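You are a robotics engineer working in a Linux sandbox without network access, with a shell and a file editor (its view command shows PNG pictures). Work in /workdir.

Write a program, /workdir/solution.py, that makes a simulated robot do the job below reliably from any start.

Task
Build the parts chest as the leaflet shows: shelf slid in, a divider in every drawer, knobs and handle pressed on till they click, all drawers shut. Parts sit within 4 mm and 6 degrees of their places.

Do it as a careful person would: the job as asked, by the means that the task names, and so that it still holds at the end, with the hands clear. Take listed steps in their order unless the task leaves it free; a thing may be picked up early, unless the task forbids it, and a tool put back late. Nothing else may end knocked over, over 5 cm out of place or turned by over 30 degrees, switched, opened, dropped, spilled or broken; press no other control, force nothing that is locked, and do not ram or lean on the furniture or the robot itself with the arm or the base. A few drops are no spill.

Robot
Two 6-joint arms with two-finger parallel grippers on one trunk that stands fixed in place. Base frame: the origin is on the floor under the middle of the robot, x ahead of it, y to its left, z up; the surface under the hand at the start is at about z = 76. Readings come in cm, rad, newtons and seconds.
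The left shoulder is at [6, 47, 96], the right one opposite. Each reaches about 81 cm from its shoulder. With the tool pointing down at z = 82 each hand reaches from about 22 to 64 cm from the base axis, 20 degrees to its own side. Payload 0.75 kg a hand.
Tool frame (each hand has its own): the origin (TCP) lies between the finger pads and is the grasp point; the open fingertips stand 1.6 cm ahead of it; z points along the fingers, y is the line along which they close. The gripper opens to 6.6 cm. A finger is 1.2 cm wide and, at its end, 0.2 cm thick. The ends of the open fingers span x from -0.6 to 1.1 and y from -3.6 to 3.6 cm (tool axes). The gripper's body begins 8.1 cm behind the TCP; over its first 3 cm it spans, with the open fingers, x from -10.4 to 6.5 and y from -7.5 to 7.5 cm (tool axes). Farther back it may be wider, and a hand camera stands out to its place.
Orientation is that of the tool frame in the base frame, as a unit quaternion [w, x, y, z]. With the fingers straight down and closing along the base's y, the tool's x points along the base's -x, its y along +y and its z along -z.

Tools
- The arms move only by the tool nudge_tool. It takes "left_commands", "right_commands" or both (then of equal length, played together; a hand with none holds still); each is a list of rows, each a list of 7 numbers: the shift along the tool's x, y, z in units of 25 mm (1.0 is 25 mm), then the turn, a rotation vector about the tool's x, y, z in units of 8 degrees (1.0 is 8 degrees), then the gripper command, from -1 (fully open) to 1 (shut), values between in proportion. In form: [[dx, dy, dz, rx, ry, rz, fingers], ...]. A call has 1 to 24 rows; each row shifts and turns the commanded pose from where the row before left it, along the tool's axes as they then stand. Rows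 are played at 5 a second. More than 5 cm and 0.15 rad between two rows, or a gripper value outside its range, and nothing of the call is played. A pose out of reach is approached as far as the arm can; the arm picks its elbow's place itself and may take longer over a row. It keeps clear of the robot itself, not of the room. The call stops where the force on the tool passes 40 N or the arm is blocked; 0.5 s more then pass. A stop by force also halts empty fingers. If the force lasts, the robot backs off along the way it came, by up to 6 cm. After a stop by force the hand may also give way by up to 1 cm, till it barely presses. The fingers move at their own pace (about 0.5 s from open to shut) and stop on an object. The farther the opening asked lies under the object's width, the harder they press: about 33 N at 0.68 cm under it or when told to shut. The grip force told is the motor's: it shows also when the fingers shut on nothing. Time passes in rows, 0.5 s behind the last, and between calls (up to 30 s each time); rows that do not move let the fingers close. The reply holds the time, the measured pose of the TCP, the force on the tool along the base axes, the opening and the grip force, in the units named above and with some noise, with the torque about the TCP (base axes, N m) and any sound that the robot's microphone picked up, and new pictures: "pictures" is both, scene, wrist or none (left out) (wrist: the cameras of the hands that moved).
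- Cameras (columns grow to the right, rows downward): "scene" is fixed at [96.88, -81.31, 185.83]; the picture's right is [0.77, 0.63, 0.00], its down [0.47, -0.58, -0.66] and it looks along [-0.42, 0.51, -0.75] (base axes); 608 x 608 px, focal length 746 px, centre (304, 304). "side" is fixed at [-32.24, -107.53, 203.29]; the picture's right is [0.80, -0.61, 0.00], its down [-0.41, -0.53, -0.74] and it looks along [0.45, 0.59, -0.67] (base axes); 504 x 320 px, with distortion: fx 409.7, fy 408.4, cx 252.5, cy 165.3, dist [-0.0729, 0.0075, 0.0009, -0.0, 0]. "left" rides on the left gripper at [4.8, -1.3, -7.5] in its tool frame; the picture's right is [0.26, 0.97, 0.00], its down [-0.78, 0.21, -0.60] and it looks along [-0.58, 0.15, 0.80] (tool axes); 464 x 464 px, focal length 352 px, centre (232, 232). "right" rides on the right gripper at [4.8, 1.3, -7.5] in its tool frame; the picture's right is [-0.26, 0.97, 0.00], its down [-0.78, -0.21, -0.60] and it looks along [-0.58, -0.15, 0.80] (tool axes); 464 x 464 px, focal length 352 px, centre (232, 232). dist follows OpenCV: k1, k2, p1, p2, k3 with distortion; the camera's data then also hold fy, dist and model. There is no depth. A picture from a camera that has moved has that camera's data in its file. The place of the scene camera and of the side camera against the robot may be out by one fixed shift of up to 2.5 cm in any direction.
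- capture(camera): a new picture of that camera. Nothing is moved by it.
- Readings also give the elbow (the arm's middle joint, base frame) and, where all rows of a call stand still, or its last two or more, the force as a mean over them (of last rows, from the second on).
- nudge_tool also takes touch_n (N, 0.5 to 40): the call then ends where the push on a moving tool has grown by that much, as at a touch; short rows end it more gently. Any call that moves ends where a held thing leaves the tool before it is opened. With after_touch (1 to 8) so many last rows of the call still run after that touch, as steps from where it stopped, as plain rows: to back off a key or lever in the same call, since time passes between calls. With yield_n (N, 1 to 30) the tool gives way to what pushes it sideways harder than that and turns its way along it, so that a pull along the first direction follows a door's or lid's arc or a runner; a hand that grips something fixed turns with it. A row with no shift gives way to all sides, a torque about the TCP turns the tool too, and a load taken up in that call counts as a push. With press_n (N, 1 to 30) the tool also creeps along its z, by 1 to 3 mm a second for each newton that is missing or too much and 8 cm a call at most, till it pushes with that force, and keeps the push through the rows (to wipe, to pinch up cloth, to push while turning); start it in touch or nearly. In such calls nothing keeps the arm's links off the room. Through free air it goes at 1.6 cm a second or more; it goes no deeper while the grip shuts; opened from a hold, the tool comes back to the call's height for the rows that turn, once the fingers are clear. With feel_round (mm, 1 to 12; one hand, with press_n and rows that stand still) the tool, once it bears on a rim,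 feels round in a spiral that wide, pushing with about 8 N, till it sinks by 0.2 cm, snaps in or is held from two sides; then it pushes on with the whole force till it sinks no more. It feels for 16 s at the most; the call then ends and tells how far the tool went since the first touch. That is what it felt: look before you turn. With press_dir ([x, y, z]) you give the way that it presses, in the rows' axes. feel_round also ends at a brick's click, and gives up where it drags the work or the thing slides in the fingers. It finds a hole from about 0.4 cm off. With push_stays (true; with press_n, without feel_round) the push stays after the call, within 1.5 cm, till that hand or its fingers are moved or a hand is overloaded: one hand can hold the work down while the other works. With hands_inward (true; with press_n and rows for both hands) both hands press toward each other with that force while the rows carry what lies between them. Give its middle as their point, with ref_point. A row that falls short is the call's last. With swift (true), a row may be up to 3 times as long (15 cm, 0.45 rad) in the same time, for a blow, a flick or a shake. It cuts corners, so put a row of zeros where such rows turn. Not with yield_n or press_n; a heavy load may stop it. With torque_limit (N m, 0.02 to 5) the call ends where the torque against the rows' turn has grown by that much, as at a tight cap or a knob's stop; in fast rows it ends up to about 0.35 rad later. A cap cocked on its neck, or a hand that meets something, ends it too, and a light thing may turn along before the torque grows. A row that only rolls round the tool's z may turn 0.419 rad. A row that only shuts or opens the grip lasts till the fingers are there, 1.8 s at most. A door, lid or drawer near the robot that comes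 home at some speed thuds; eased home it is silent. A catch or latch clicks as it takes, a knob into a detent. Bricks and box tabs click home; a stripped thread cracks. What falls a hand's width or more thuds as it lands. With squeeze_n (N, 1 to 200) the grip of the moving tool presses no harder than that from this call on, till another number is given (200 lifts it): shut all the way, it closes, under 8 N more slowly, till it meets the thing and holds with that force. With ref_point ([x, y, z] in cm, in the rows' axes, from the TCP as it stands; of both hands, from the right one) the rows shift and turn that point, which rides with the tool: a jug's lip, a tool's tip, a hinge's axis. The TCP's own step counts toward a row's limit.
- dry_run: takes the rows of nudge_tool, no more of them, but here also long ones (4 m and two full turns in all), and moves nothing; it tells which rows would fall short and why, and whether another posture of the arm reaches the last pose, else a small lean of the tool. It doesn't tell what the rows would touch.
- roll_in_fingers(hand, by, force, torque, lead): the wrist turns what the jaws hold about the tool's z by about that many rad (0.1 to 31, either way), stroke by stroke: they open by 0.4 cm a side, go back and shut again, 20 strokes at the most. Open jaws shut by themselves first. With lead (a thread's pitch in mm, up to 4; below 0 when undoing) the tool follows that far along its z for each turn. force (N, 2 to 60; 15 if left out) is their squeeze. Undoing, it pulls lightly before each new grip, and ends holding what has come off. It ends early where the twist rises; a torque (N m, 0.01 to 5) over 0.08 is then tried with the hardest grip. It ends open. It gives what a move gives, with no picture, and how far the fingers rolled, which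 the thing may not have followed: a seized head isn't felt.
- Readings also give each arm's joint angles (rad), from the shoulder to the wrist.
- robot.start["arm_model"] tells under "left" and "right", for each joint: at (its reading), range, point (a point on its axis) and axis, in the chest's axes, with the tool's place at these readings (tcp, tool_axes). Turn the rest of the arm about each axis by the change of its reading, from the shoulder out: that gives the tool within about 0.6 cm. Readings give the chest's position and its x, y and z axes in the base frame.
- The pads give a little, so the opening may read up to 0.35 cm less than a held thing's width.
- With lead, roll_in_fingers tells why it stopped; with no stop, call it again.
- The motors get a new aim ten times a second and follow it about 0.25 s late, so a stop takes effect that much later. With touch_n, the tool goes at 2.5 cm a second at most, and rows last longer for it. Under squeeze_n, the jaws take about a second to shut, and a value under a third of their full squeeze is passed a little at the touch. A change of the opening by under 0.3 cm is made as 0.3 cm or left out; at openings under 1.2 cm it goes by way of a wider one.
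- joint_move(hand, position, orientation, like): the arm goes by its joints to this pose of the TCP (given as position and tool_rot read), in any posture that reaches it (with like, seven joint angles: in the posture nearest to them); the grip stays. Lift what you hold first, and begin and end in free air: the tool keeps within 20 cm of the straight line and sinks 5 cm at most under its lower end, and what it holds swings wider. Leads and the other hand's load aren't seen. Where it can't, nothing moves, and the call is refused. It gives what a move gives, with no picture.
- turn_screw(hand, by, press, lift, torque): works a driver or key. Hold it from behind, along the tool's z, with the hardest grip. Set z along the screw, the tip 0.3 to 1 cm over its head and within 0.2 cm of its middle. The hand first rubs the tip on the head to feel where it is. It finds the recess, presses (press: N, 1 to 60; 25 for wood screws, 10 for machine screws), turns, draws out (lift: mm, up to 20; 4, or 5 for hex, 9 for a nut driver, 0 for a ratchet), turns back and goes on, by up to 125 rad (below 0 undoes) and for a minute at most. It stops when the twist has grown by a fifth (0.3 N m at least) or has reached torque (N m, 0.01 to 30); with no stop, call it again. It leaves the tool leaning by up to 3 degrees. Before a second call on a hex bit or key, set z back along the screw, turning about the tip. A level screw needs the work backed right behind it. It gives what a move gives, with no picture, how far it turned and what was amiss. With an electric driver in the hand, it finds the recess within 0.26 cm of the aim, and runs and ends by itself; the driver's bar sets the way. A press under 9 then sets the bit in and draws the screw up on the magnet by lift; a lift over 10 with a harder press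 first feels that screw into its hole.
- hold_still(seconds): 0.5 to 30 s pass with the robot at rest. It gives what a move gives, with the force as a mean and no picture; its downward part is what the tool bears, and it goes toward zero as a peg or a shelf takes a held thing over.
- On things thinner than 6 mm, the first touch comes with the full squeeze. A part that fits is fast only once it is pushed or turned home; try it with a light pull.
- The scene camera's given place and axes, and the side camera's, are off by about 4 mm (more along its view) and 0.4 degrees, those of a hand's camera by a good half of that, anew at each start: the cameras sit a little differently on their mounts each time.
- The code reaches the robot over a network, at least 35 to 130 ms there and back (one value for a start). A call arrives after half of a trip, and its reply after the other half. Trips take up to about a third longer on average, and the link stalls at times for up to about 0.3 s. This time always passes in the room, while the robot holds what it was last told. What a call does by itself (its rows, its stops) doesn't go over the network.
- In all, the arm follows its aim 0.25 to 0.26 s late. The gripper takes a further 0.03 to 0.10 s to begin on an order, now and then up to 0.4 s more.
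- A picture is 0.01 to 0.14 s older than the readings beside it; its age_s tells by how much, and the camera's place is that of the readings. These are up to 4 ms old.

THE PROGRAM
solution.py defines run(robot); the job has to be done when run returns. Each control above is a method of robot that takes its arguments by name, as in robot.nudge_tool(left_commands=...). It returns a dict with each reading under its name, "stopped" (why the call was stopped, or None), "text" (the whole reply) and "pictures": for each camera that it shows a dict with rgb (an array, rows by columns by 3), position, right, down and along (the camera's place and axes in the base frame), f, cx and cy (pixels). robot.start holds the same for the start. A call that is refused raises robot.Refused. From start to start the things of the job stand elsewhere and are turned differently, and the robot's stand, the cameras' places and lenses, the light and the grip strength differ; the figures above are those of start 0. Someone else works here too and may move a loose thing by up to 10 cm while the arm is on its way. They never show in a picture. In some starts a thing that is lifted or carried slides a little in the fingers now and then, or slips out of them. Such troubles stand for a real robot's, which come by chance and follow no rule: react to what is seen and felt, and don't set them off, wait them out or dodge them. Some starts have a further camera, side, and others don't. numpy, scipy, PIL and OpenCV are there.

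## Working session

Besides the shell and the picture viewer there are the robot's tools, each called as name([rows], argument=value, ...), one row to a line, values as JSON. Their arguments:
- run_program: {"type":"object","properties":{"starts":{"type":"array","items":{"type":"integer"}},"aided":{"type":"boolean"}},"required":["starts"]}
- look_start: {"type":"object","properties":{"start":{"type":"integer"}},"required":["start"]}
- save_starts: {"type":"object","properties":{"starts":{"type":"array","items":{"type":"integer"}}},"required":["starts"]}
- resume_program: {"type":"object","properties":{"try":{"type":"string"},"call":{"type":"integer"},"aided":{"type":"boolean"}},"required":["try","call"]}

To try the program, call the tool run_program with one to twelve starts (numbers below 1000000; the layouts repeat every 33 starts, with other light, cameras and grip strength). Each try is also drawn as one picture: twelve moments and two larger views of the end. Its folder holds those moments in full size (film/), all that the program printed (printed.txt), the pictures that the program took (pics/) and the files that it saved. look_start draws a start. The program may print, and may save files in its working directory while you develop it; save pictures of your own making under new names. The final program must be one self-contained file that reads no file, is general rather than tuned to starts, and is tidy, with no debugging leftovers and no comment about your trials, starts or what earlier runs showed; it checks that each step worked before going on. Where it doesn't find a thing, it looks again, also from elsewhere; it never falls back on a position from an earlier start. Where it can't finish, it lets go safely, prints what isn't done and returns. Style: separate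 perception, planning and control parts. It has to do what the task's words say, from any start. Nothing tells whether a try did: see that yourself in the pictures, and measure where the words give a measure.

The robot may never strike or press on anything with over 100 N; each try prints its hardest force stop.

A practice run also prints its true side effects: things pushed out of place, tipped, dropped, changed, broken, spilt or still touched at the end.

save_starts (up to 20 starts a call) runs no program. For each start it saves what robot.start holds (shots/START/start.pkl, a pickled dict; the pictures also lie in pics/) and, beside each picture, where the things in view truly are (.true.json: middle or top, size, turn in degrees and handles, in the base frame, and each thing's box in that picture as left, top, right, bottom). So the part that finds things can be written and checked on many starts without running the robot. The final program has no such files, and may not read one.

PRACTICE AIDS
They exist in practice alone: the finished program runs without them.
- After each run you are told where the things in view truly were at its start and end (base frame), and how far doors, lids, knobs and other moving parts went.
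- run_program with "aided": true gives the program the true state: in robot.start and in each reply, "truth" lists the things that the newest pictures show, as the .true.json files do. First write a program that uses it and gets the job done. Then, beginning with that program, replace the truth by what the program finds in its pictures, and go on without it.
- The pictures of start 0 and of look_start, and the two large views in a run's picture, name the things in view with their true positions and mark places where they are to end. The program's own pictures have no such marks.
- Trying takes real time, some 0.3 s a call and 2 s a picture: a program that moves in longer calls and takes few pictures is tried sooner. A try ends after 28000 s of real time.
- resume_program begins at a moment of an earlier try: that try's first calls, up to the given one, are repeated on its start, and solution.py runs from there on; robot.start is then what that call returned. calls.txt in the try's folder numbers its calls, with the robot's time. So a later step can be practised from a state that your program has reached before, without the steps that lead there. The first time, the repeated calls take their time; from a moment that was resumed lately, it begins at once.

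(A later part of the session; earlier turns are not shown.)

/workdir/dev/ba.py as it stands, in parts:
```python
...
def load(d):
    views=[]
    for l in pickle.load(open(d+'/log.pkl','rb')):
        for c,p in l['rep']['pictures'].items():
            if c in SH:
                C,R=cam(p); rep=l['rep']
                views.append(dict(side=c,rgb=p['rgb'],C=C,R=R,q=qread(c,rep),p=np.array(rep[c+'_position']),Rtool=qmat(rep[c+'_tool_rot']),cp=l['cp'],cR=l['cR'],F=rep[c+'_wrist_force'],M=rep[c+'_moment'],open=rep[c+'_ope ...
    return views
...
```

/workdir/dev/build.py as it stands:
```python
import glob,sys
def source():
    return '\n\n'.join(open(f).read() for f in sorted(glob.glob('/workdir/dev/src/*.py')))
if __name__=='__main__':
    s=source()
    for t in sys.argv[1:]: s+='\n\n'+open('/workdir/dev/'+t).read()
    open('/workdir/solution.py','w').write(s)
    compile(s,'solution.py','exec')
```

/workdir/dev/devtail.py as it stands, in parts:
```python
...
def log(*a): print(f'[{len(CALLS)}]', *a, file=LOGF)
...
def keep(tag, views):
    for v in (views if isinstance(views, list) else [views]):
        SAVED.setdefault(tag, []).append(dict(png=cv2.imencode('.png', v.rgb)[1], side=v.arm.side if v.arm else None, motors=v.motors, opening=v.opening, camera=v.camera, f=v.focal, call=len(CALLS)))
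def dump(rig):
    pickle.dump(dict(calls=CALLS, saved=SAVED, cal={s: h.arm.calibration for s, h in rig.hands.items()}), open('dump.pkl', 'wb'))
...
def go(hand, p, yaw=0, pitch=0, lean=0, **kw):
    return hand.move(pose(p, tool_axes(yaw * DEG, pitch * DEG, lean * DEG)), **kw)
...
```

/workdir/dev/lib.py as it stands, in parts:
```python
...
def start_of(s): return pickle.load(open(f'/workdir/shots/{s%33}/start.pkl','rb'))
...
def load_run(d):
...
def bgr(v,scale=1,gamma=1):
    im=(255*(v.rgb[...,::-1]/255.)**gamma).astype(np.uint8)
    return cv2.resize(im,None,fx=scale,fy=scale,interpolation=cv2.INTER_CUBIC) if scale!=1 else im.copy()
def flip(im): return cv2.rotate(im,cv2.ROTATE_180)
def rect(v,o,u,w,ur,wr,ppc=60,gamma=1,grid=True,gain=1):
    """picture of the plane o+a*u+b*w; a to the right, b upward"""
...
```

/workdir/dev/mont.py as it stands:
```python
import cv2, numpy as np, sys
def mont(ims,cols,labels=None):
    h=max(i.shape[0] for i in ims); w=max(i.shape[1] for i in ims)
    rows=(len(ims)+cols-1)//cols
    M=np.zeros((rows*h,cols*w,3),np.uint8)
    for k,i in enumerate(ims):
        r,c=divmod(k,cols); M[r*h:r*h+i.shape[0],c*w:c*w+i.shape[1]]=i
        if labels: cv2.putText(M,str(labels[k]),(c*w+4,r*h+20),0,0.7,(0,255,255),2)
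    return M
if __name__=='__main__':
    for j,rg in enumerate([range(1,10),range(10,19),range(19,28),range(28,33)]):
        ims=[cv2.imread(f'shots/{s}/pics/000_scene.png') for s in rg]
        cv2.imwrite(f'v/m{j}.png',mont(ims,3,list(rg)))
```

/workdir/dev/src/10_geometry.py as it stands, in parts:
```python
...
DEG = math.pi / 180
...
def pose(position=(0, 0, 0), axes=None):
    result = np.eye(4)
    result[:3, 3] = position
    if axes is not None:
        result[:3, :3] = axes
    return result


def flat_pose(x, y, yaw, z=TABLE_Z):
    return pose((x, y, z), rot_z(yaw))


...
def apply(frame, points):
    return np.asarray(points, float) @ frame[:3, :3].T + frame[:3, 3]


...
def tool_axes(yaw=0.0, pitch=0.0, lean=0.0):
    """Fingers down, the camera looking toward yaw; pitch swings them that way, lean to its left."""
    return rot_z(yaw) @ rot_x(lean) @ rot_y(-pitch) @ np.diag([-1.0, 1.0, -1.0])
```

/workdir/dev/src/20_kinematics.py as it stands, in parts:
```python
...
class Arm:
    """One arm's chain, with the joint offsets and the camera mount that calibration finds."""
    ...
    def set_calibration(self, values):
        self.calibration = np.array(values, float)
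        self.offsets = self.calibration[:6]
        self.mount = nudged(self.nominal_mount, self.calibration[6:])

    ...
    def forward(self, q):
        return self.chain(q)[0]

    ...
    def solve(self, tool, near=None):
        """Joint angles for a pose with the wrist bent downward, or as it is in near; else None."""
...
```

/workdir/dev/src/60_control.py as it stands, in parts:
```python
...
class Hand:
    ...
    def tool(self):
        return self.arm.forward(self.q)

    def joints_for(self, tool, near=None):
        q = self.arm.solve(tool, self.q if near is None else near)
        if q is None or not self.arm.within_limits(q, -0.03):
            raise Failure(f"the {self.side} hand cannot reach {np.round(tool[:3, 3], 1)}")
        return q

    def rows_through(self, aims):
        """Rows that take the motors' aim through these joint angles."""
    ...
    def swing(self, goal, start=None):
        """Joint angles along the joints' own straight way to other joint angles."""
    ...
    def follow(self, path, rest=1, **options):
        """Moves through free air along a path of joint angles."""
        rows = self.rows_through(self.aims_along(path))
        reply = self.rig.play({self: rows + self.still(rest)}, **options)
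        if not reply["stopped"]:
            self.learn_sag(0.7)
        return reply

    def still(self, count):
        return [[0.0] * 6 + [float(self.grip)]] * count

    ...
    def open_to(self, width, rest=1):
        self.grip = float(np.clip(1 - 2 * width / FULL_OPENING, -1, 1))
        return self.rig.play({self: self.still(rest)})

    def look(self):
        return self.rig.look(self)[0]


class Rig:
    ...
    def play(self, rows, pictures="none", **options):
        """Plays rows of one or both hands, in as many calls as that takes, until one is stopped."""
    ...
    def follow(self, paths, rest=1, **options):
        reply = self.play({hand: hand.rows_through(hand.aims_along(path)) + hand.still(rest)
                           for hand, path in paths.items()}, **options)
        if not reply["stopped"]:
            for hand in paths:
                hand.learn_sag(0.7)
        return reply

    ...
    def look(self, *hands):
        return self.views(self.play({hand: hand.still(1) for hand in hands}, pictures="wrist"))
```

View /workdir/v/a.png

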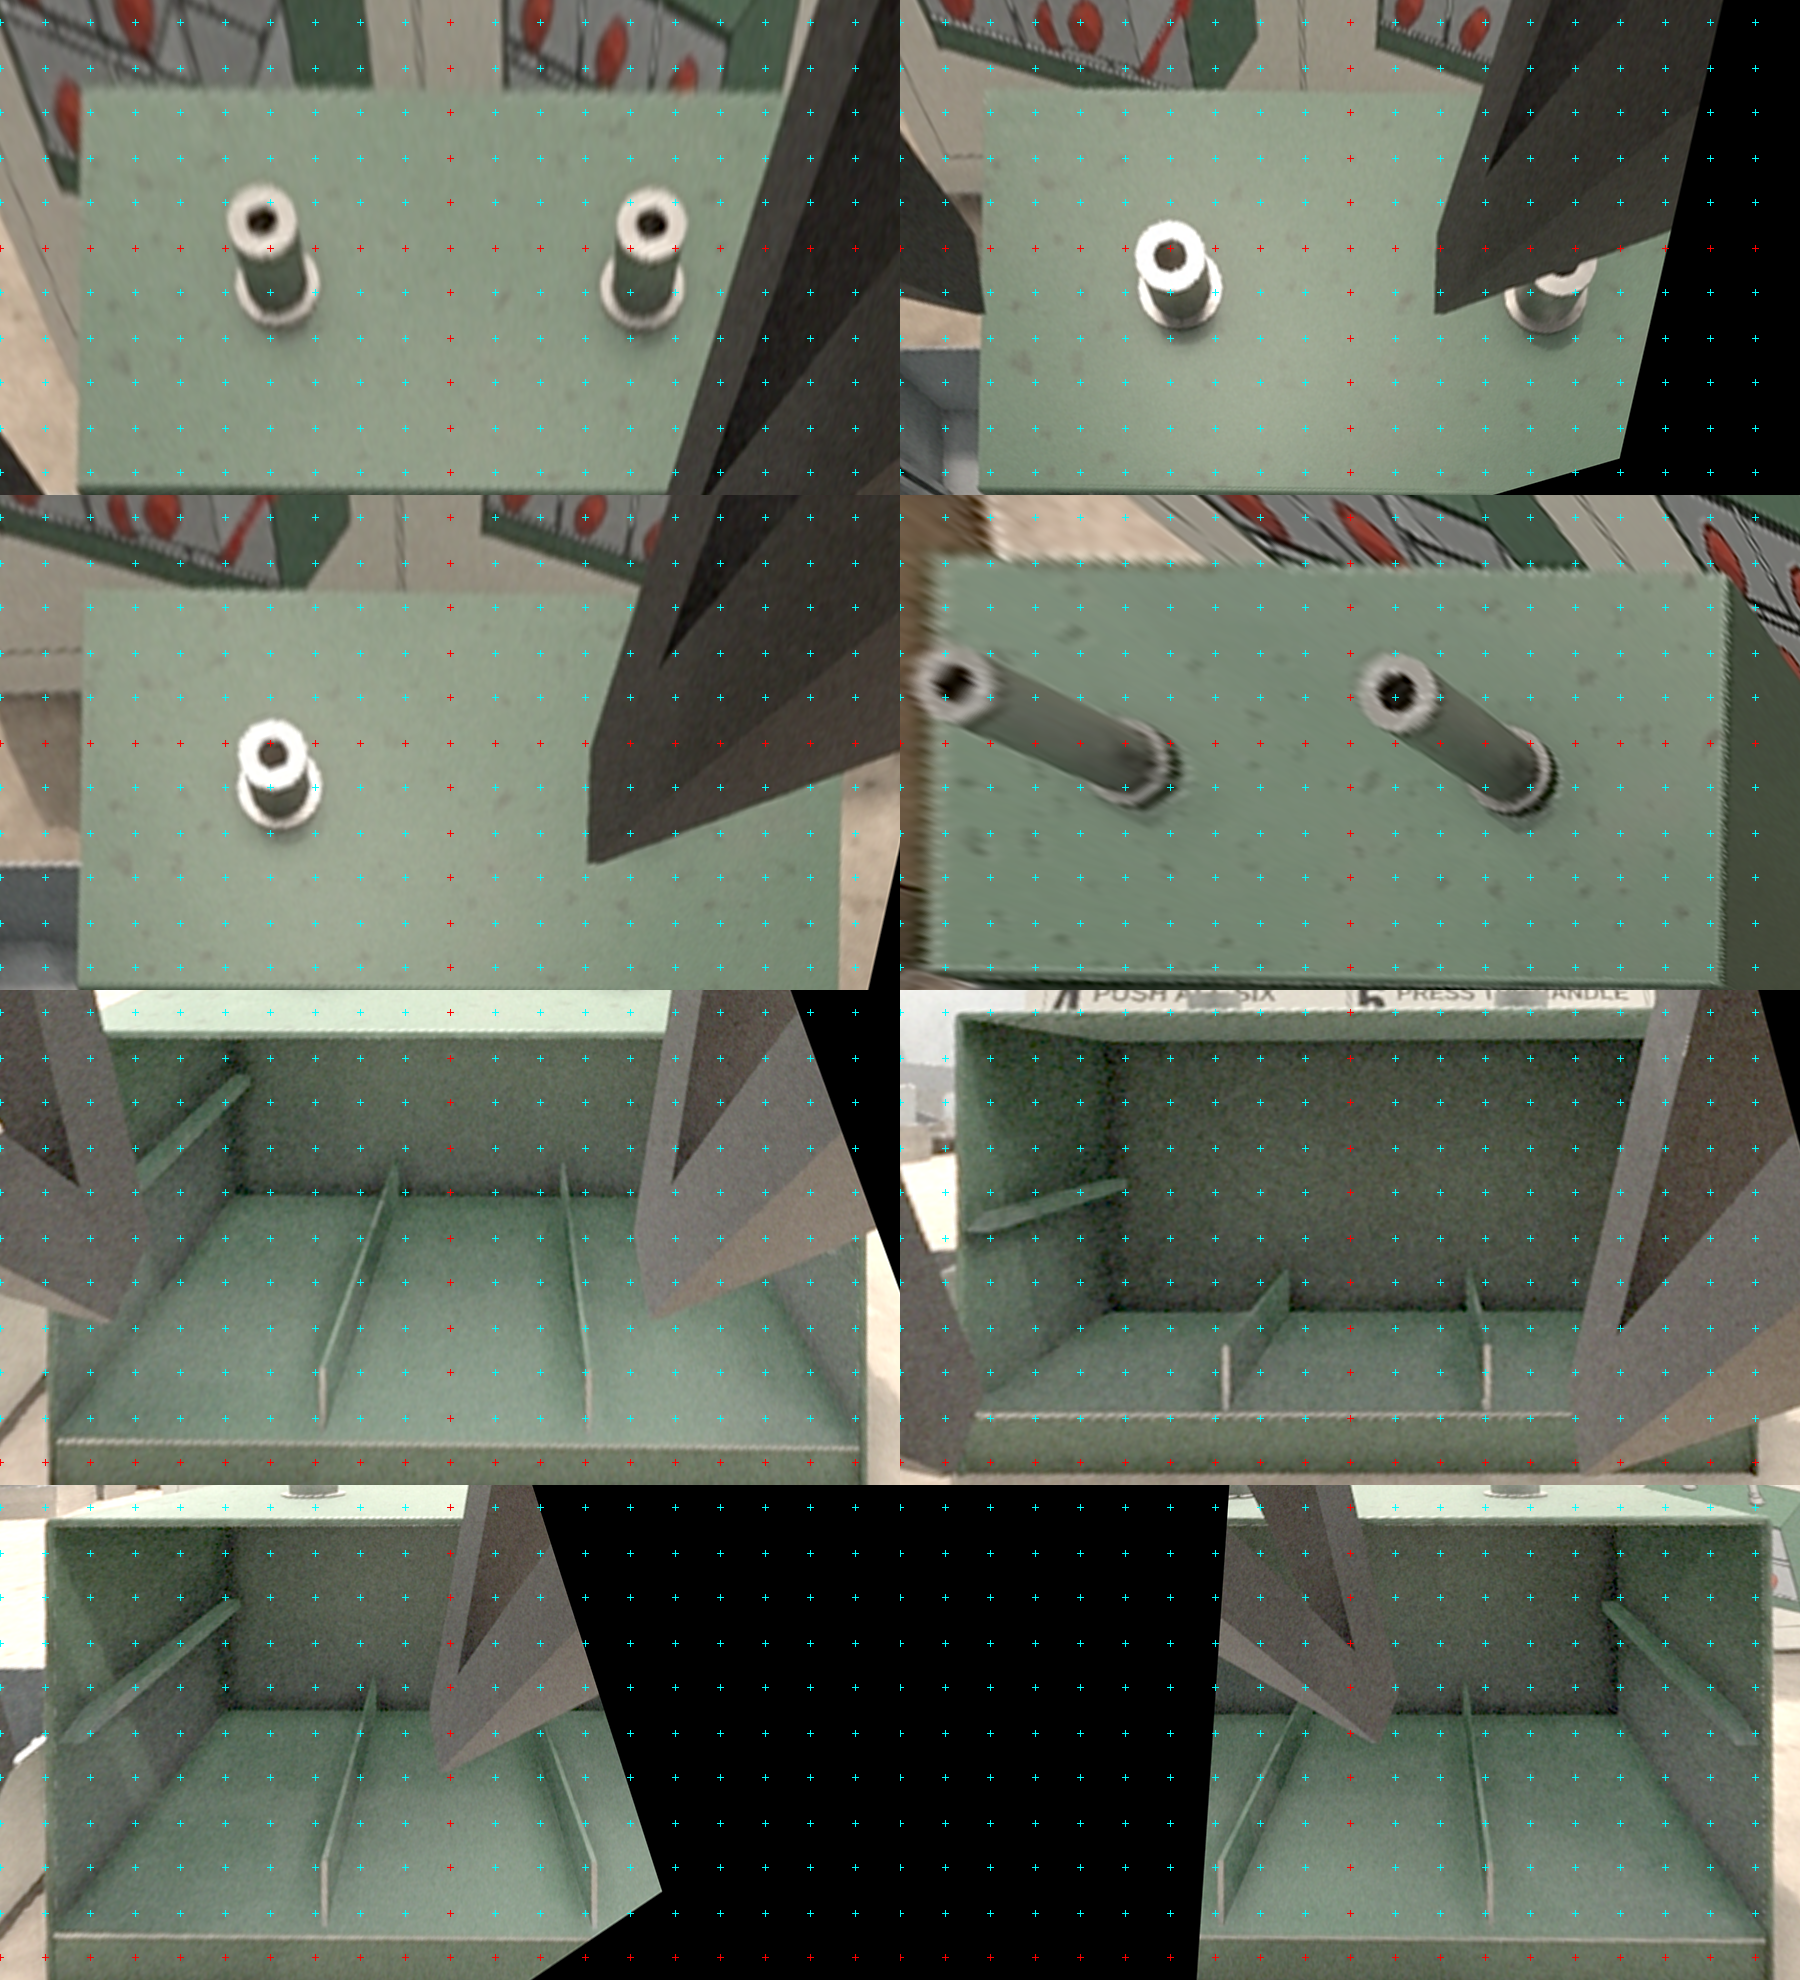

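```bash
cd /workdir/dev; cat > t.py <<'E'
from lib import *
D,arms,V=load_run('/workdir/runs/006_start31')
for s in (0,4,9,31):
    st=start_of(s); print(st['chest position'],st['arm_model']['left']['point'][1],st['arm_model']['right']['point'][1], Arm('left',st).shoulder)
d=V['shelf']
F=flat_pose(61.2,-23.7,2*DEG)
ims=[rect(d[i],apply(F,(0,0,1.7)),-F[:3,1],F[:3,0],(-10,10),(-5.5,5.5),45,1) for i in (0,1,2,3)]
d=V['divider']
ims+=[rect(d[i],(52.2,-21.9,80),-Y,X,(-10,10),(-5.5,5.5),45,.8) for i in (1,2)]
cv2.imwrite('../v/a.png',mont(ims,2))
E
python3 t.py
```

```text
[0.01, 0.01, 95.99] [6.0, 47.0, 0.0] [6.0, -47.0, 0.0] [ 6. 47. 96.]
[0.01, -0.0, 95.99] [6.0, 47.0, 0.0] [6.0, -47.0, 0.0] [ 6. 47. 96.]
[0.03, -0.02, 96.0] [6.0, 47.0, 0.0] [6.0, -47.0, 0.0] [ 6. 47. 96.]
[0.01, 0.02, 96.01] [6.0, 47.0, 0.0] [6.0, -47.0, 0.0] [ 6. 47. 96.]
```

View /workdir/v/a.png

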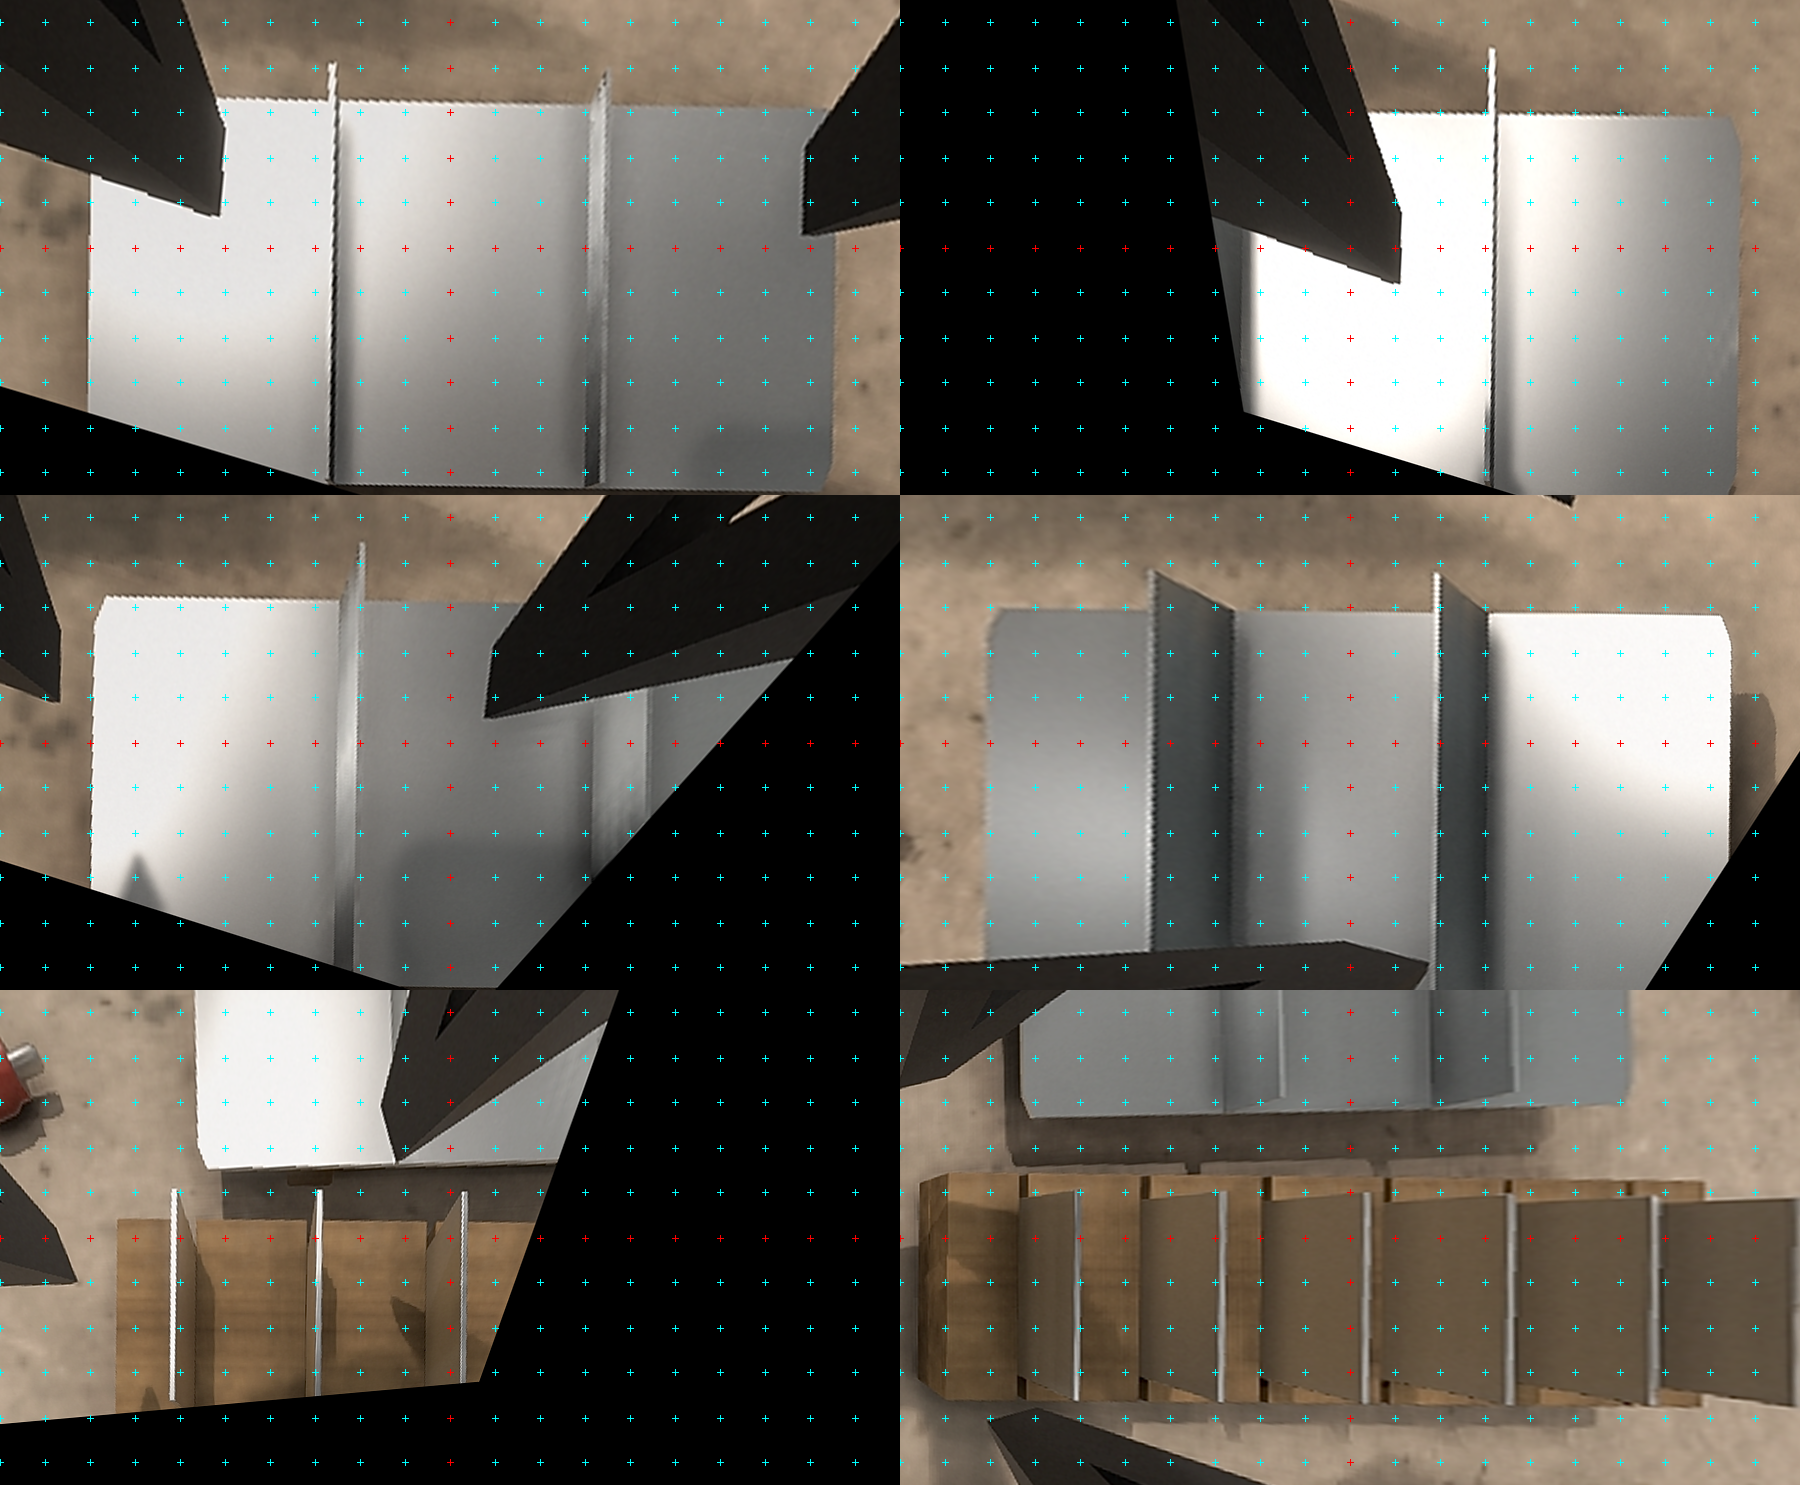

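```bash
cd /workdir/dev
cat > t.py <<'E'
from lib import *
D,arms,V=load_run('/workdir/runs/006_start31')
pickle.dump(D['cal'],open('cal31.pkl','wb'))
d=V['knob']
ims=[rect(d[i],(60.2,-41.5,76.85),X,Y,(-2.5,2.5),(-2,2),120,.8) for i in (1,2,3)]
d=V['handle']
ims+=[rect(d[i],(50,-3,76.5),-Y,X,(-6,6),(-4,4),50,.8) for i in (0,1,2)]
ims+=[rect(d[4],(45,-30,77.2),-Y,X,(-15,15),(-10,10),20,.8),rect(V['tour'][1],(45,0,77.2),-Y,X,(-15,15),(-10,10),20,.8),rect(V['tour'][0],(45,0,77.2),-Y,X,(-15,15),(-10,10),20,.8)]
cv2.imwrite('../v/a.png',mont(ims,3))
E
python3 t.py
```

```text
(no output)
```

View /workdir/v/a.png

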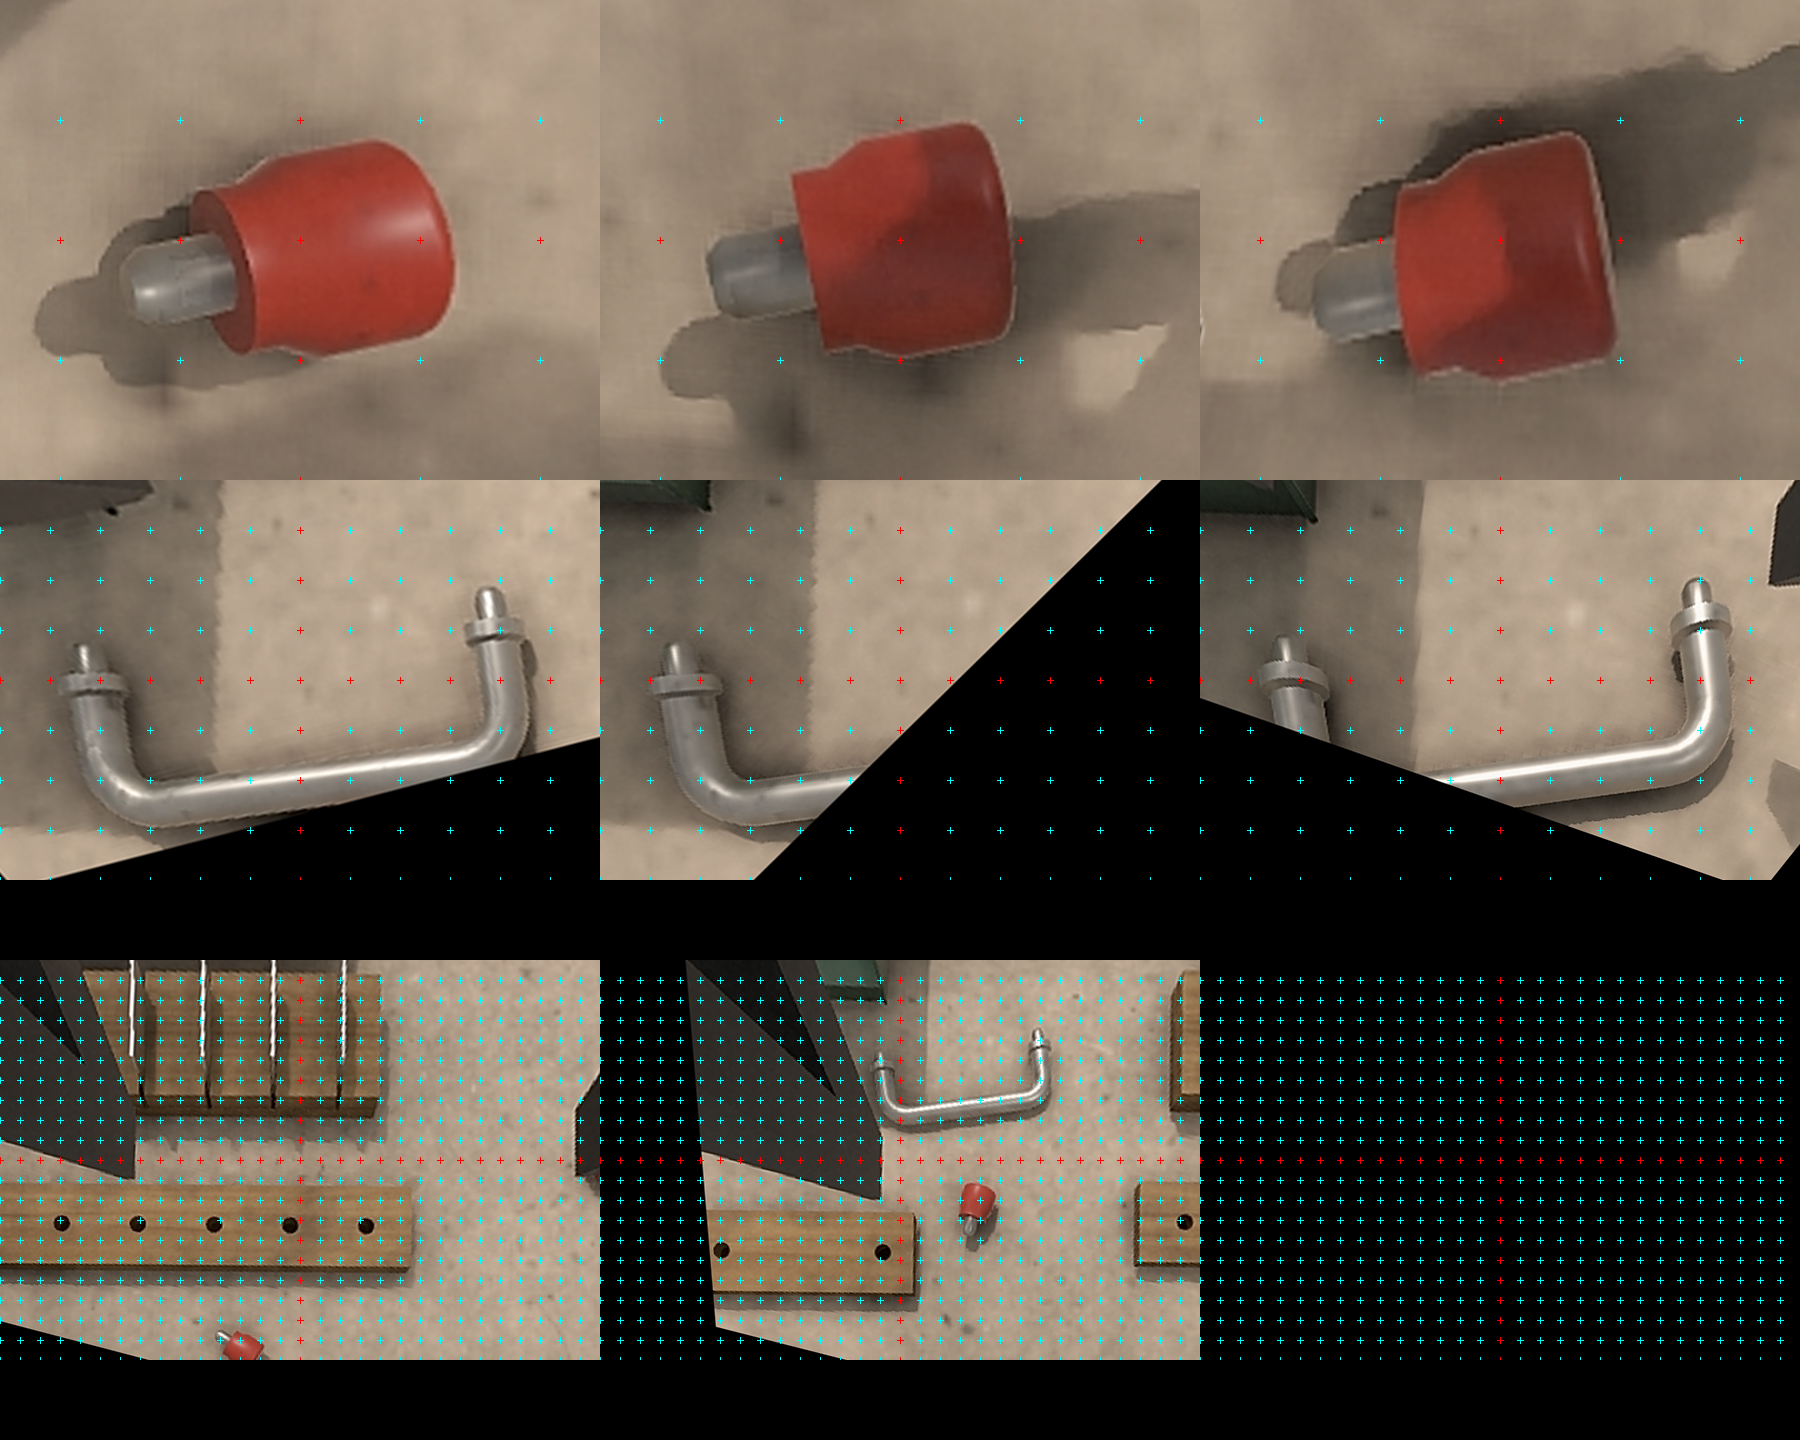

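```bash
cd /workdir/dev
cat >> devtail.py <<'E'
def usecal(rig, name):
    for s, c in pickle.load(open('/workdir/dev/' + name, 'rb')).items(): rig.hands[s].arm.set_calibration(c)
def st(h, tag=''):
    log(tag, h.side, 'p', h.tool[:3, 3], 'aim', h.arm.forward(h.aim + h.arm.offsets + h.sag)[:3, 3], 'F', h.force, 'open', h.opening, h.squeeze, h.rig.robot.last['stopped'], [l for l in h.rig.robot.last['text'].split('\n') if 'sound' in l or 'hear' in l])
def jgo(hand, p, yaw=0, pitch=0, lean=0, **kw):
    return hand.follow(hand.swing(hand.joints_for(pose(p, tool_axes(yaw * DEG, pitch * DEG, lean * DEG)))), **kw)
E
cat > e2.py <<'E'
def experiment(rig):
    L, R = rig.left, rig.right
    usecal(rig, 'cal31.pkl')
    jgo(R, (48, -48, 90)); R.open_to(0); go(R, (48, -48, 79), within=.2); st(R, 'above')
    r = go(R, (48, -48, 75), step=.5, touch_n=4); st(R, 'touch'); log(r['text'])
    rig.play({R: R.still(3)}); st(R, 'still')
    rig.play({R: [[0, 0, -.4, 0, 0, 0, 1.]] + R.still(2)}); st(R, 'raw up 1')
    R.aim = R.arm.solve(R.arm.forward(R.aim) @ pose((0, 0, -1)), R.aim)
    go(R, (48, -48, 79), within=.2); st(R, 'above')
    for z in (78, 77.6, 77.3, 77, 76.5, 76):
        rig.play({R: R.rows_through([R.joints_for(pose((48, -48, z), tool_axes())) - R.arm.offsets - R.sag]) + R.still(2)}); st(R, f'z{z}')
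    go(R, (48, -48, 80)); go(R, (41.8, -38, 80)); go(R, (41.8, -37, 78), within=.2); keep('a', R.look())
    for y in (-36, -35.5, -35, -34.5):
        rig.play({R: R.rows_through([R.joints_for(pose((41.8, y, 78), tool_axes())) - R.arm.offsets - R.sag]) + R.still(2)}); st(R, f'y{y}')
    keep('a', R.look())
    go(R, (41.8, -38, 78)); go(R, (42, -38, 88)); 
    # divider
    R.open_to(1.6); go(R, (50.95, -15.8, 86)); go(R, (50.95, -15.8, 82.5), within=.1); keep('a', R.look()); go(R, (50.95, -15.8, 80.4), within=.1); keep('a', R.look())
    R.open_to(0); st(R, 'div grip'); keep('a', R.look()); go(R, (50.95, -15.8, 86)); st(R, 'div up'); keep('a', R.look())
    jgo(R, (38, -8, 95), 0, 0); keep('a', R.look())
    for p, a in (((38, 16, 100), (-90, 50)), ((48, 12, 102), (-120, 45)), ((27, 12, 101), (-60, 45))):
        try: jgo(L, p, *a); keep('b', L.look()); keep('bq', R.look())
        except Failure as e: log(e)
    jgo(L, (38, 20, 100), 0, 0); jgo(R, (38, -8, 95), 90, 0); jgo(L, (38, 20, 100), -90, 50); keep('b', L.look()); keep('bq', R.look())
    jgo(L, (45, 20, 100), 0, 0); jgo(R, (50.95, -15.8, 88)); go(R, (50.95, -15.8, 83), within=.06);  go(R, (50.95, -15.8, 80.4), step=.5); st(R, 'div back'); R.open_to(1.6); go(R, (50.95, -15.8, 88)); keep('a', R.look())
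    jgo(R, (42, -8, 84), 45, 35)
    # case
    L.open_to(3.5); jgo(L, (57.5, 13.3, 92), 0, 18); keep('c', L.look()); go(L, (58.1, 13.3, 87.6), 0, 18, within=.1); keep('c', L.look()); keep('c', R.look())
    L.open_to(0); st(L, 'case grip'); keep('c', L.look())
    go(L, (58.1, 13.3, 90), 0, 18, step=.5); st(L, 'case up'); keep('c', L.look()); keep('c', R.look())
    go(L, (56.1, 13.3, 90), -40, 18, step=.5); st(L, 'case turned'); keep('c', L.look()); keep('c', R.look())
    go(L, (56.1, 13.3, 87.6), -40, 18, step=.5); st(L, 'case down'); L.open_to(3.5); go(L, (55, 14, 93), -40, 18); keep('c', L.look()); keep('c', R.look())
E
python3 build.py devtail.py e2.py
```

```text
(no output)
```

run_program(starts=[31])

```text
start 31: the program ran to its end; ended at 115 s after 93 calls; force stops 0; side effects: none; picture: runs/007_start31/film.png
truly, at the start (base frame, cm): chest case middle [59.3, 9.5, 81.3], turned -91.0 degrees; ribbed shelf middle [61.2, -23.7, 78.3], turned -88.0 degrees; small steel drawer middle [45.0, 42.1, 77.8], turned -129.0 degrees; drawer divider middle [52.2, -15.5, 78.4], turned -90.0 degrees; small steel drawer middle [46.4, 32.4, 77.8], turned -90.0 degrees; drawer divider middle [52.2, -18.7, 78.4], turned -90.0 degrees; small steel drawer middle [43.6, 21.8, 77.8], turned -64.0 degrees; drawer divider middle [52.2, -21.9, 78.4], turned -90.0 degrees; small steel drawer middle [58.2, 42.7, 77.8], turned -104.0 degrees; drawer divider middle [52.2, -25.1, 78.4], turned -90.0 degrees; small steel drawer middle [59.7, 30.3, 77.8], turned -98.0 degrees; drawer divider middle [52.2, -28.3, 78.4], turned -90.0 degrees; small steel drawer middle [58.4, 22.9, 77.8], turned -90.0 degrees; drawer divider middle [52.2, -31.5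, 78.4], turned -90.0 degrees; red knob middle [61.3, -41.2, 76.9], turned 14.0 degrees; red knob middle [43.7, -3.5, 76.8], turned -92.0 degrees
truly, at the end (base frame, cm): chest case middle [55.1, 10.5, 81.3], turned -131.0 degrees; ribbed shelf middle [61.2, -23.7, 78.3], turned -88.0 degrees; small steel drawer middle [45.0, 42.1, 77.8], turned -129.0 degrees; drawer divider middle [52.3, -15.4, 79.6], turned -89.0 degrees; small steel drawer middle [46.4, 32.4, 77.8], turned -90.0 degrees; drawer divider middle [52.1, -19.0, 78.4], turned -89.0 degrees; small steel drawer middle [43.6, 21.8, 77.8], turned -64.0 degrees; drawer divider middle [52.1, -22.2, 78.4], turned -89.0 degrees; small steel drawer middle [58.2, 42.7, 77.8], turned -104.0 degrees; drawer divider middle [52.1, -25.4, 78.4], turned -89.0 degrees; small steel drawer middle [59.7, 30.3, 77.8], turned -98.0 degrees; drawer divider middle [52.2, -28.6, 78.4], turned -89.0 degrees; small steel drawer middle [58.4, 22.9, 77.8], turned -90.0 degrees; drawer divider middle [52.2, -31.8, 78.4], turned -89.0 degrees; red knob middle [61.3, -41.2, 76.9], turned 14.0 degrees; red knob middle [43.7, -3.5, 76.8], turned -92.0 degrees
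```

```bash
cd /workdir/dev; cat ../runs/007_start31/log.txt; cat > sv.py <<'E'
from lib import *
# sv.py run cols scale tag[:i,j] ...
D,arms,V=load_run(glob.glob('/workdir/runs/'+sys.argv[1]+'*')[0])
ims=[];lab=[]
for a in sys.argv[4:]:
    t=a.split(':')[0]; idx=eval('np.r_['+a.split(':',1)[1]+']') if ':' in a else range(len(V[t]))
    for i in idx:
        v=V[t][i]; ims.append(flip(bgr(v,float(sys.argv[3]),.8)) if v.arm else bgr(v,float(sys.argv[3])*464/608)); lab.append(f'{t}{i} c{v.call}')
cv2.imwrite('/workdir/v/a.png',mont(ims,int(sys.argv[2]),lab))
E
python3 sv.py 007 5 .8 a b c
```

```text
[4] above right p [ 47.94 -47.99  78.83] aim [ 48.25 -48.25  79.45] F [ 3.1  0.2 -4.4] open 0.0 23.5 None []
[5] touch right p [ 47.87 -48.03  77.62] aim [ 47.87 -48.03  77.62] F [1.2 0.3 2.8] open 0.0 23.5 stopped in row 5 (right hand): the force on the tool changed by as much as was asked; the commanded pose now lies on the row's line, as far along as the tool got []
[5] clock: 8.6
left_position: [43.28, 35.05, 104.21]
left_tool_rot: [-0.01, 0.0, 1.0, 0.002]
left_wrist_force: [-0.9, -0.2, -1.3]
left_moment: [0.02, -0.11, 0.04]
left_opening: 6.6
left_gripper_force: 0.0
left_joint angles: [0.309, 0.122, 0.0, 1.478, 0.002, 1.562, 0.307]
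left_elbow: [15.09, 44.09, 125.09]
right_position: [49.58, -47.53, 77.69]
right_tool_rot: [0.039, -0.012, 0.999, -0.011]
right_wrist_force: [1.2, 0.3, 2.8]
right_moment: [-0.01, 0.09, -0.01]
right_opening: 0.0
right_gripper_force: 23.5
right_joint angles: [-0.002, 0.543, 0.0, 1.805, -0.033, 0.716, -0.003]
right_elbow: [26.59, -47.01, 118.6]
right joints allow a turn about the tool's z of: [2.967, -2.967]
chest position: [0.0, 0.03, 96.01]
chest axes: [[1.0, 0.0, 0.0001], [0.0, 1.0, -0.0001], [-0.0001, 0.0001, 1.0]]
stopped in row 5 (right hand): the force on the tool changed by as much as was asked; the commanded pose now lies on the row's line, as far along as the tool got
[6] still right p [ 47.86 -48.02  77.62] aim [ 47.87 -48.03  77.62] F [ 1.5 -0.7  2.8] open 0.0 24.1 None []
[7] raw up 1 right p [ 47.68 -48.01  78.01] aim [ 47.87 -48.03  77.62] F [ 6.4  0.4 -3.7] open 0.0 23.4 None []
[10] above right p [ 48.1  -47.95  79.05] aim [ 48.34 -47.78  79.38] F [-0.5 -0.9 -1.6] open 0.0 23.1 None []
[11] z78 right p [ 48.36 -47.89  78.56] aim [ 48. -48.  78.] F [-2.9 -0.3  1.7] open 0.0 23.5 None []
[12] z77.6 right p [ 48.36 -47.91  78.17] aim [ 48.  -48.   77.6] F [-2.7 -0.3  1.2] open 0.0 23.2 None []
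[13] z77.3 right p [ 48.46 -47.91  77.97] aim [ 48.  -48.   77.3] F [ 0.3 -0.6  2.3] open 0.0 23.7 None []
[14] z77 right p [ 48.4  -47.91  77.69] aim [ 48. -48.  77.] F [-1.7 -0.2  3.5] open 0.0 23.7 None []
[15] z76.5 right p [ 48.45 -47.93  77.59] aim [ 48.  -48.   76.5] F [-3.1  0.2 10.7] open 0.0 23.2 None []
[16] z76 right p [ 48.46 -47.93  77.55] aim [ 48. -48.  76.] F [-8.1 -0.5 19.9] open 0.0 23.7 None []
[22] y-36 right p [ 41.74 -36.3   78.21] aim [ 41.8 -36.   78. ] F [-5.2 -2.4  2.2] open 0.0 22.9 None []
[23] y-35.5 right p [ 41.71 -35.82  78.24] aim [ 41.8 -35.5  78. ] F [-5.2 -1.9  2. ] open 0.0 23.4 None []
[24] y-35 right p [ 41.79 -35.48  78.31] aim [ 41.8 -35.   78. ] F [-5.7 -3.8  2.3] open 0.0 23.6 None []
[25] y-34.5 right p [ 41.82 -34.93  78.31] aim [ 41.8 -34.5  78. ] F [-5.5 -2.7  3.6] open 0.0 24.0 None []
[37] div grip right p [ 50.97 -15.77  80.35] aim [ 50.86 -16.05  79.7 ] F [1.2 0.9 3.7] open 0.09 30.3 None []
[39] div up right p [ 50.67 -16.02  85.22] aim [ 50.91 -15.9   86.16] F [-0.8 -0.3 -3.8] open 0.09 29.9 None []
[64] div back right p [ 51.04 -15.69  81.51] aim [ 50.84 -15.87  80.47] F [-3.1 -2.3 12.4] open 0.09 30.2 None []
[81] case grip left p [58.15 13.25 87.88] aim [58.05 13.53 86.92] F [-1.4 -1.6 10.4] open 1.36 30.1 None []
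[83] case up left p [57.64 13.81 88.71] aim [57.73 13.46 89.48] F [-8.6  5.4 -5.2] open 1.36 29.9 None []
[86] case turned left p [56.12 13.72 88.55] aim [56.26 13.75 89.54] F [12.9 -9.2 -5. ] open 1.36 30.1 None []
[89] case down left p [56.44 13.44 88.05] aim [56.13 13.13 87.97] F [ 6.4 -2.8 -0.8] open 1.36 30.0 None []
```

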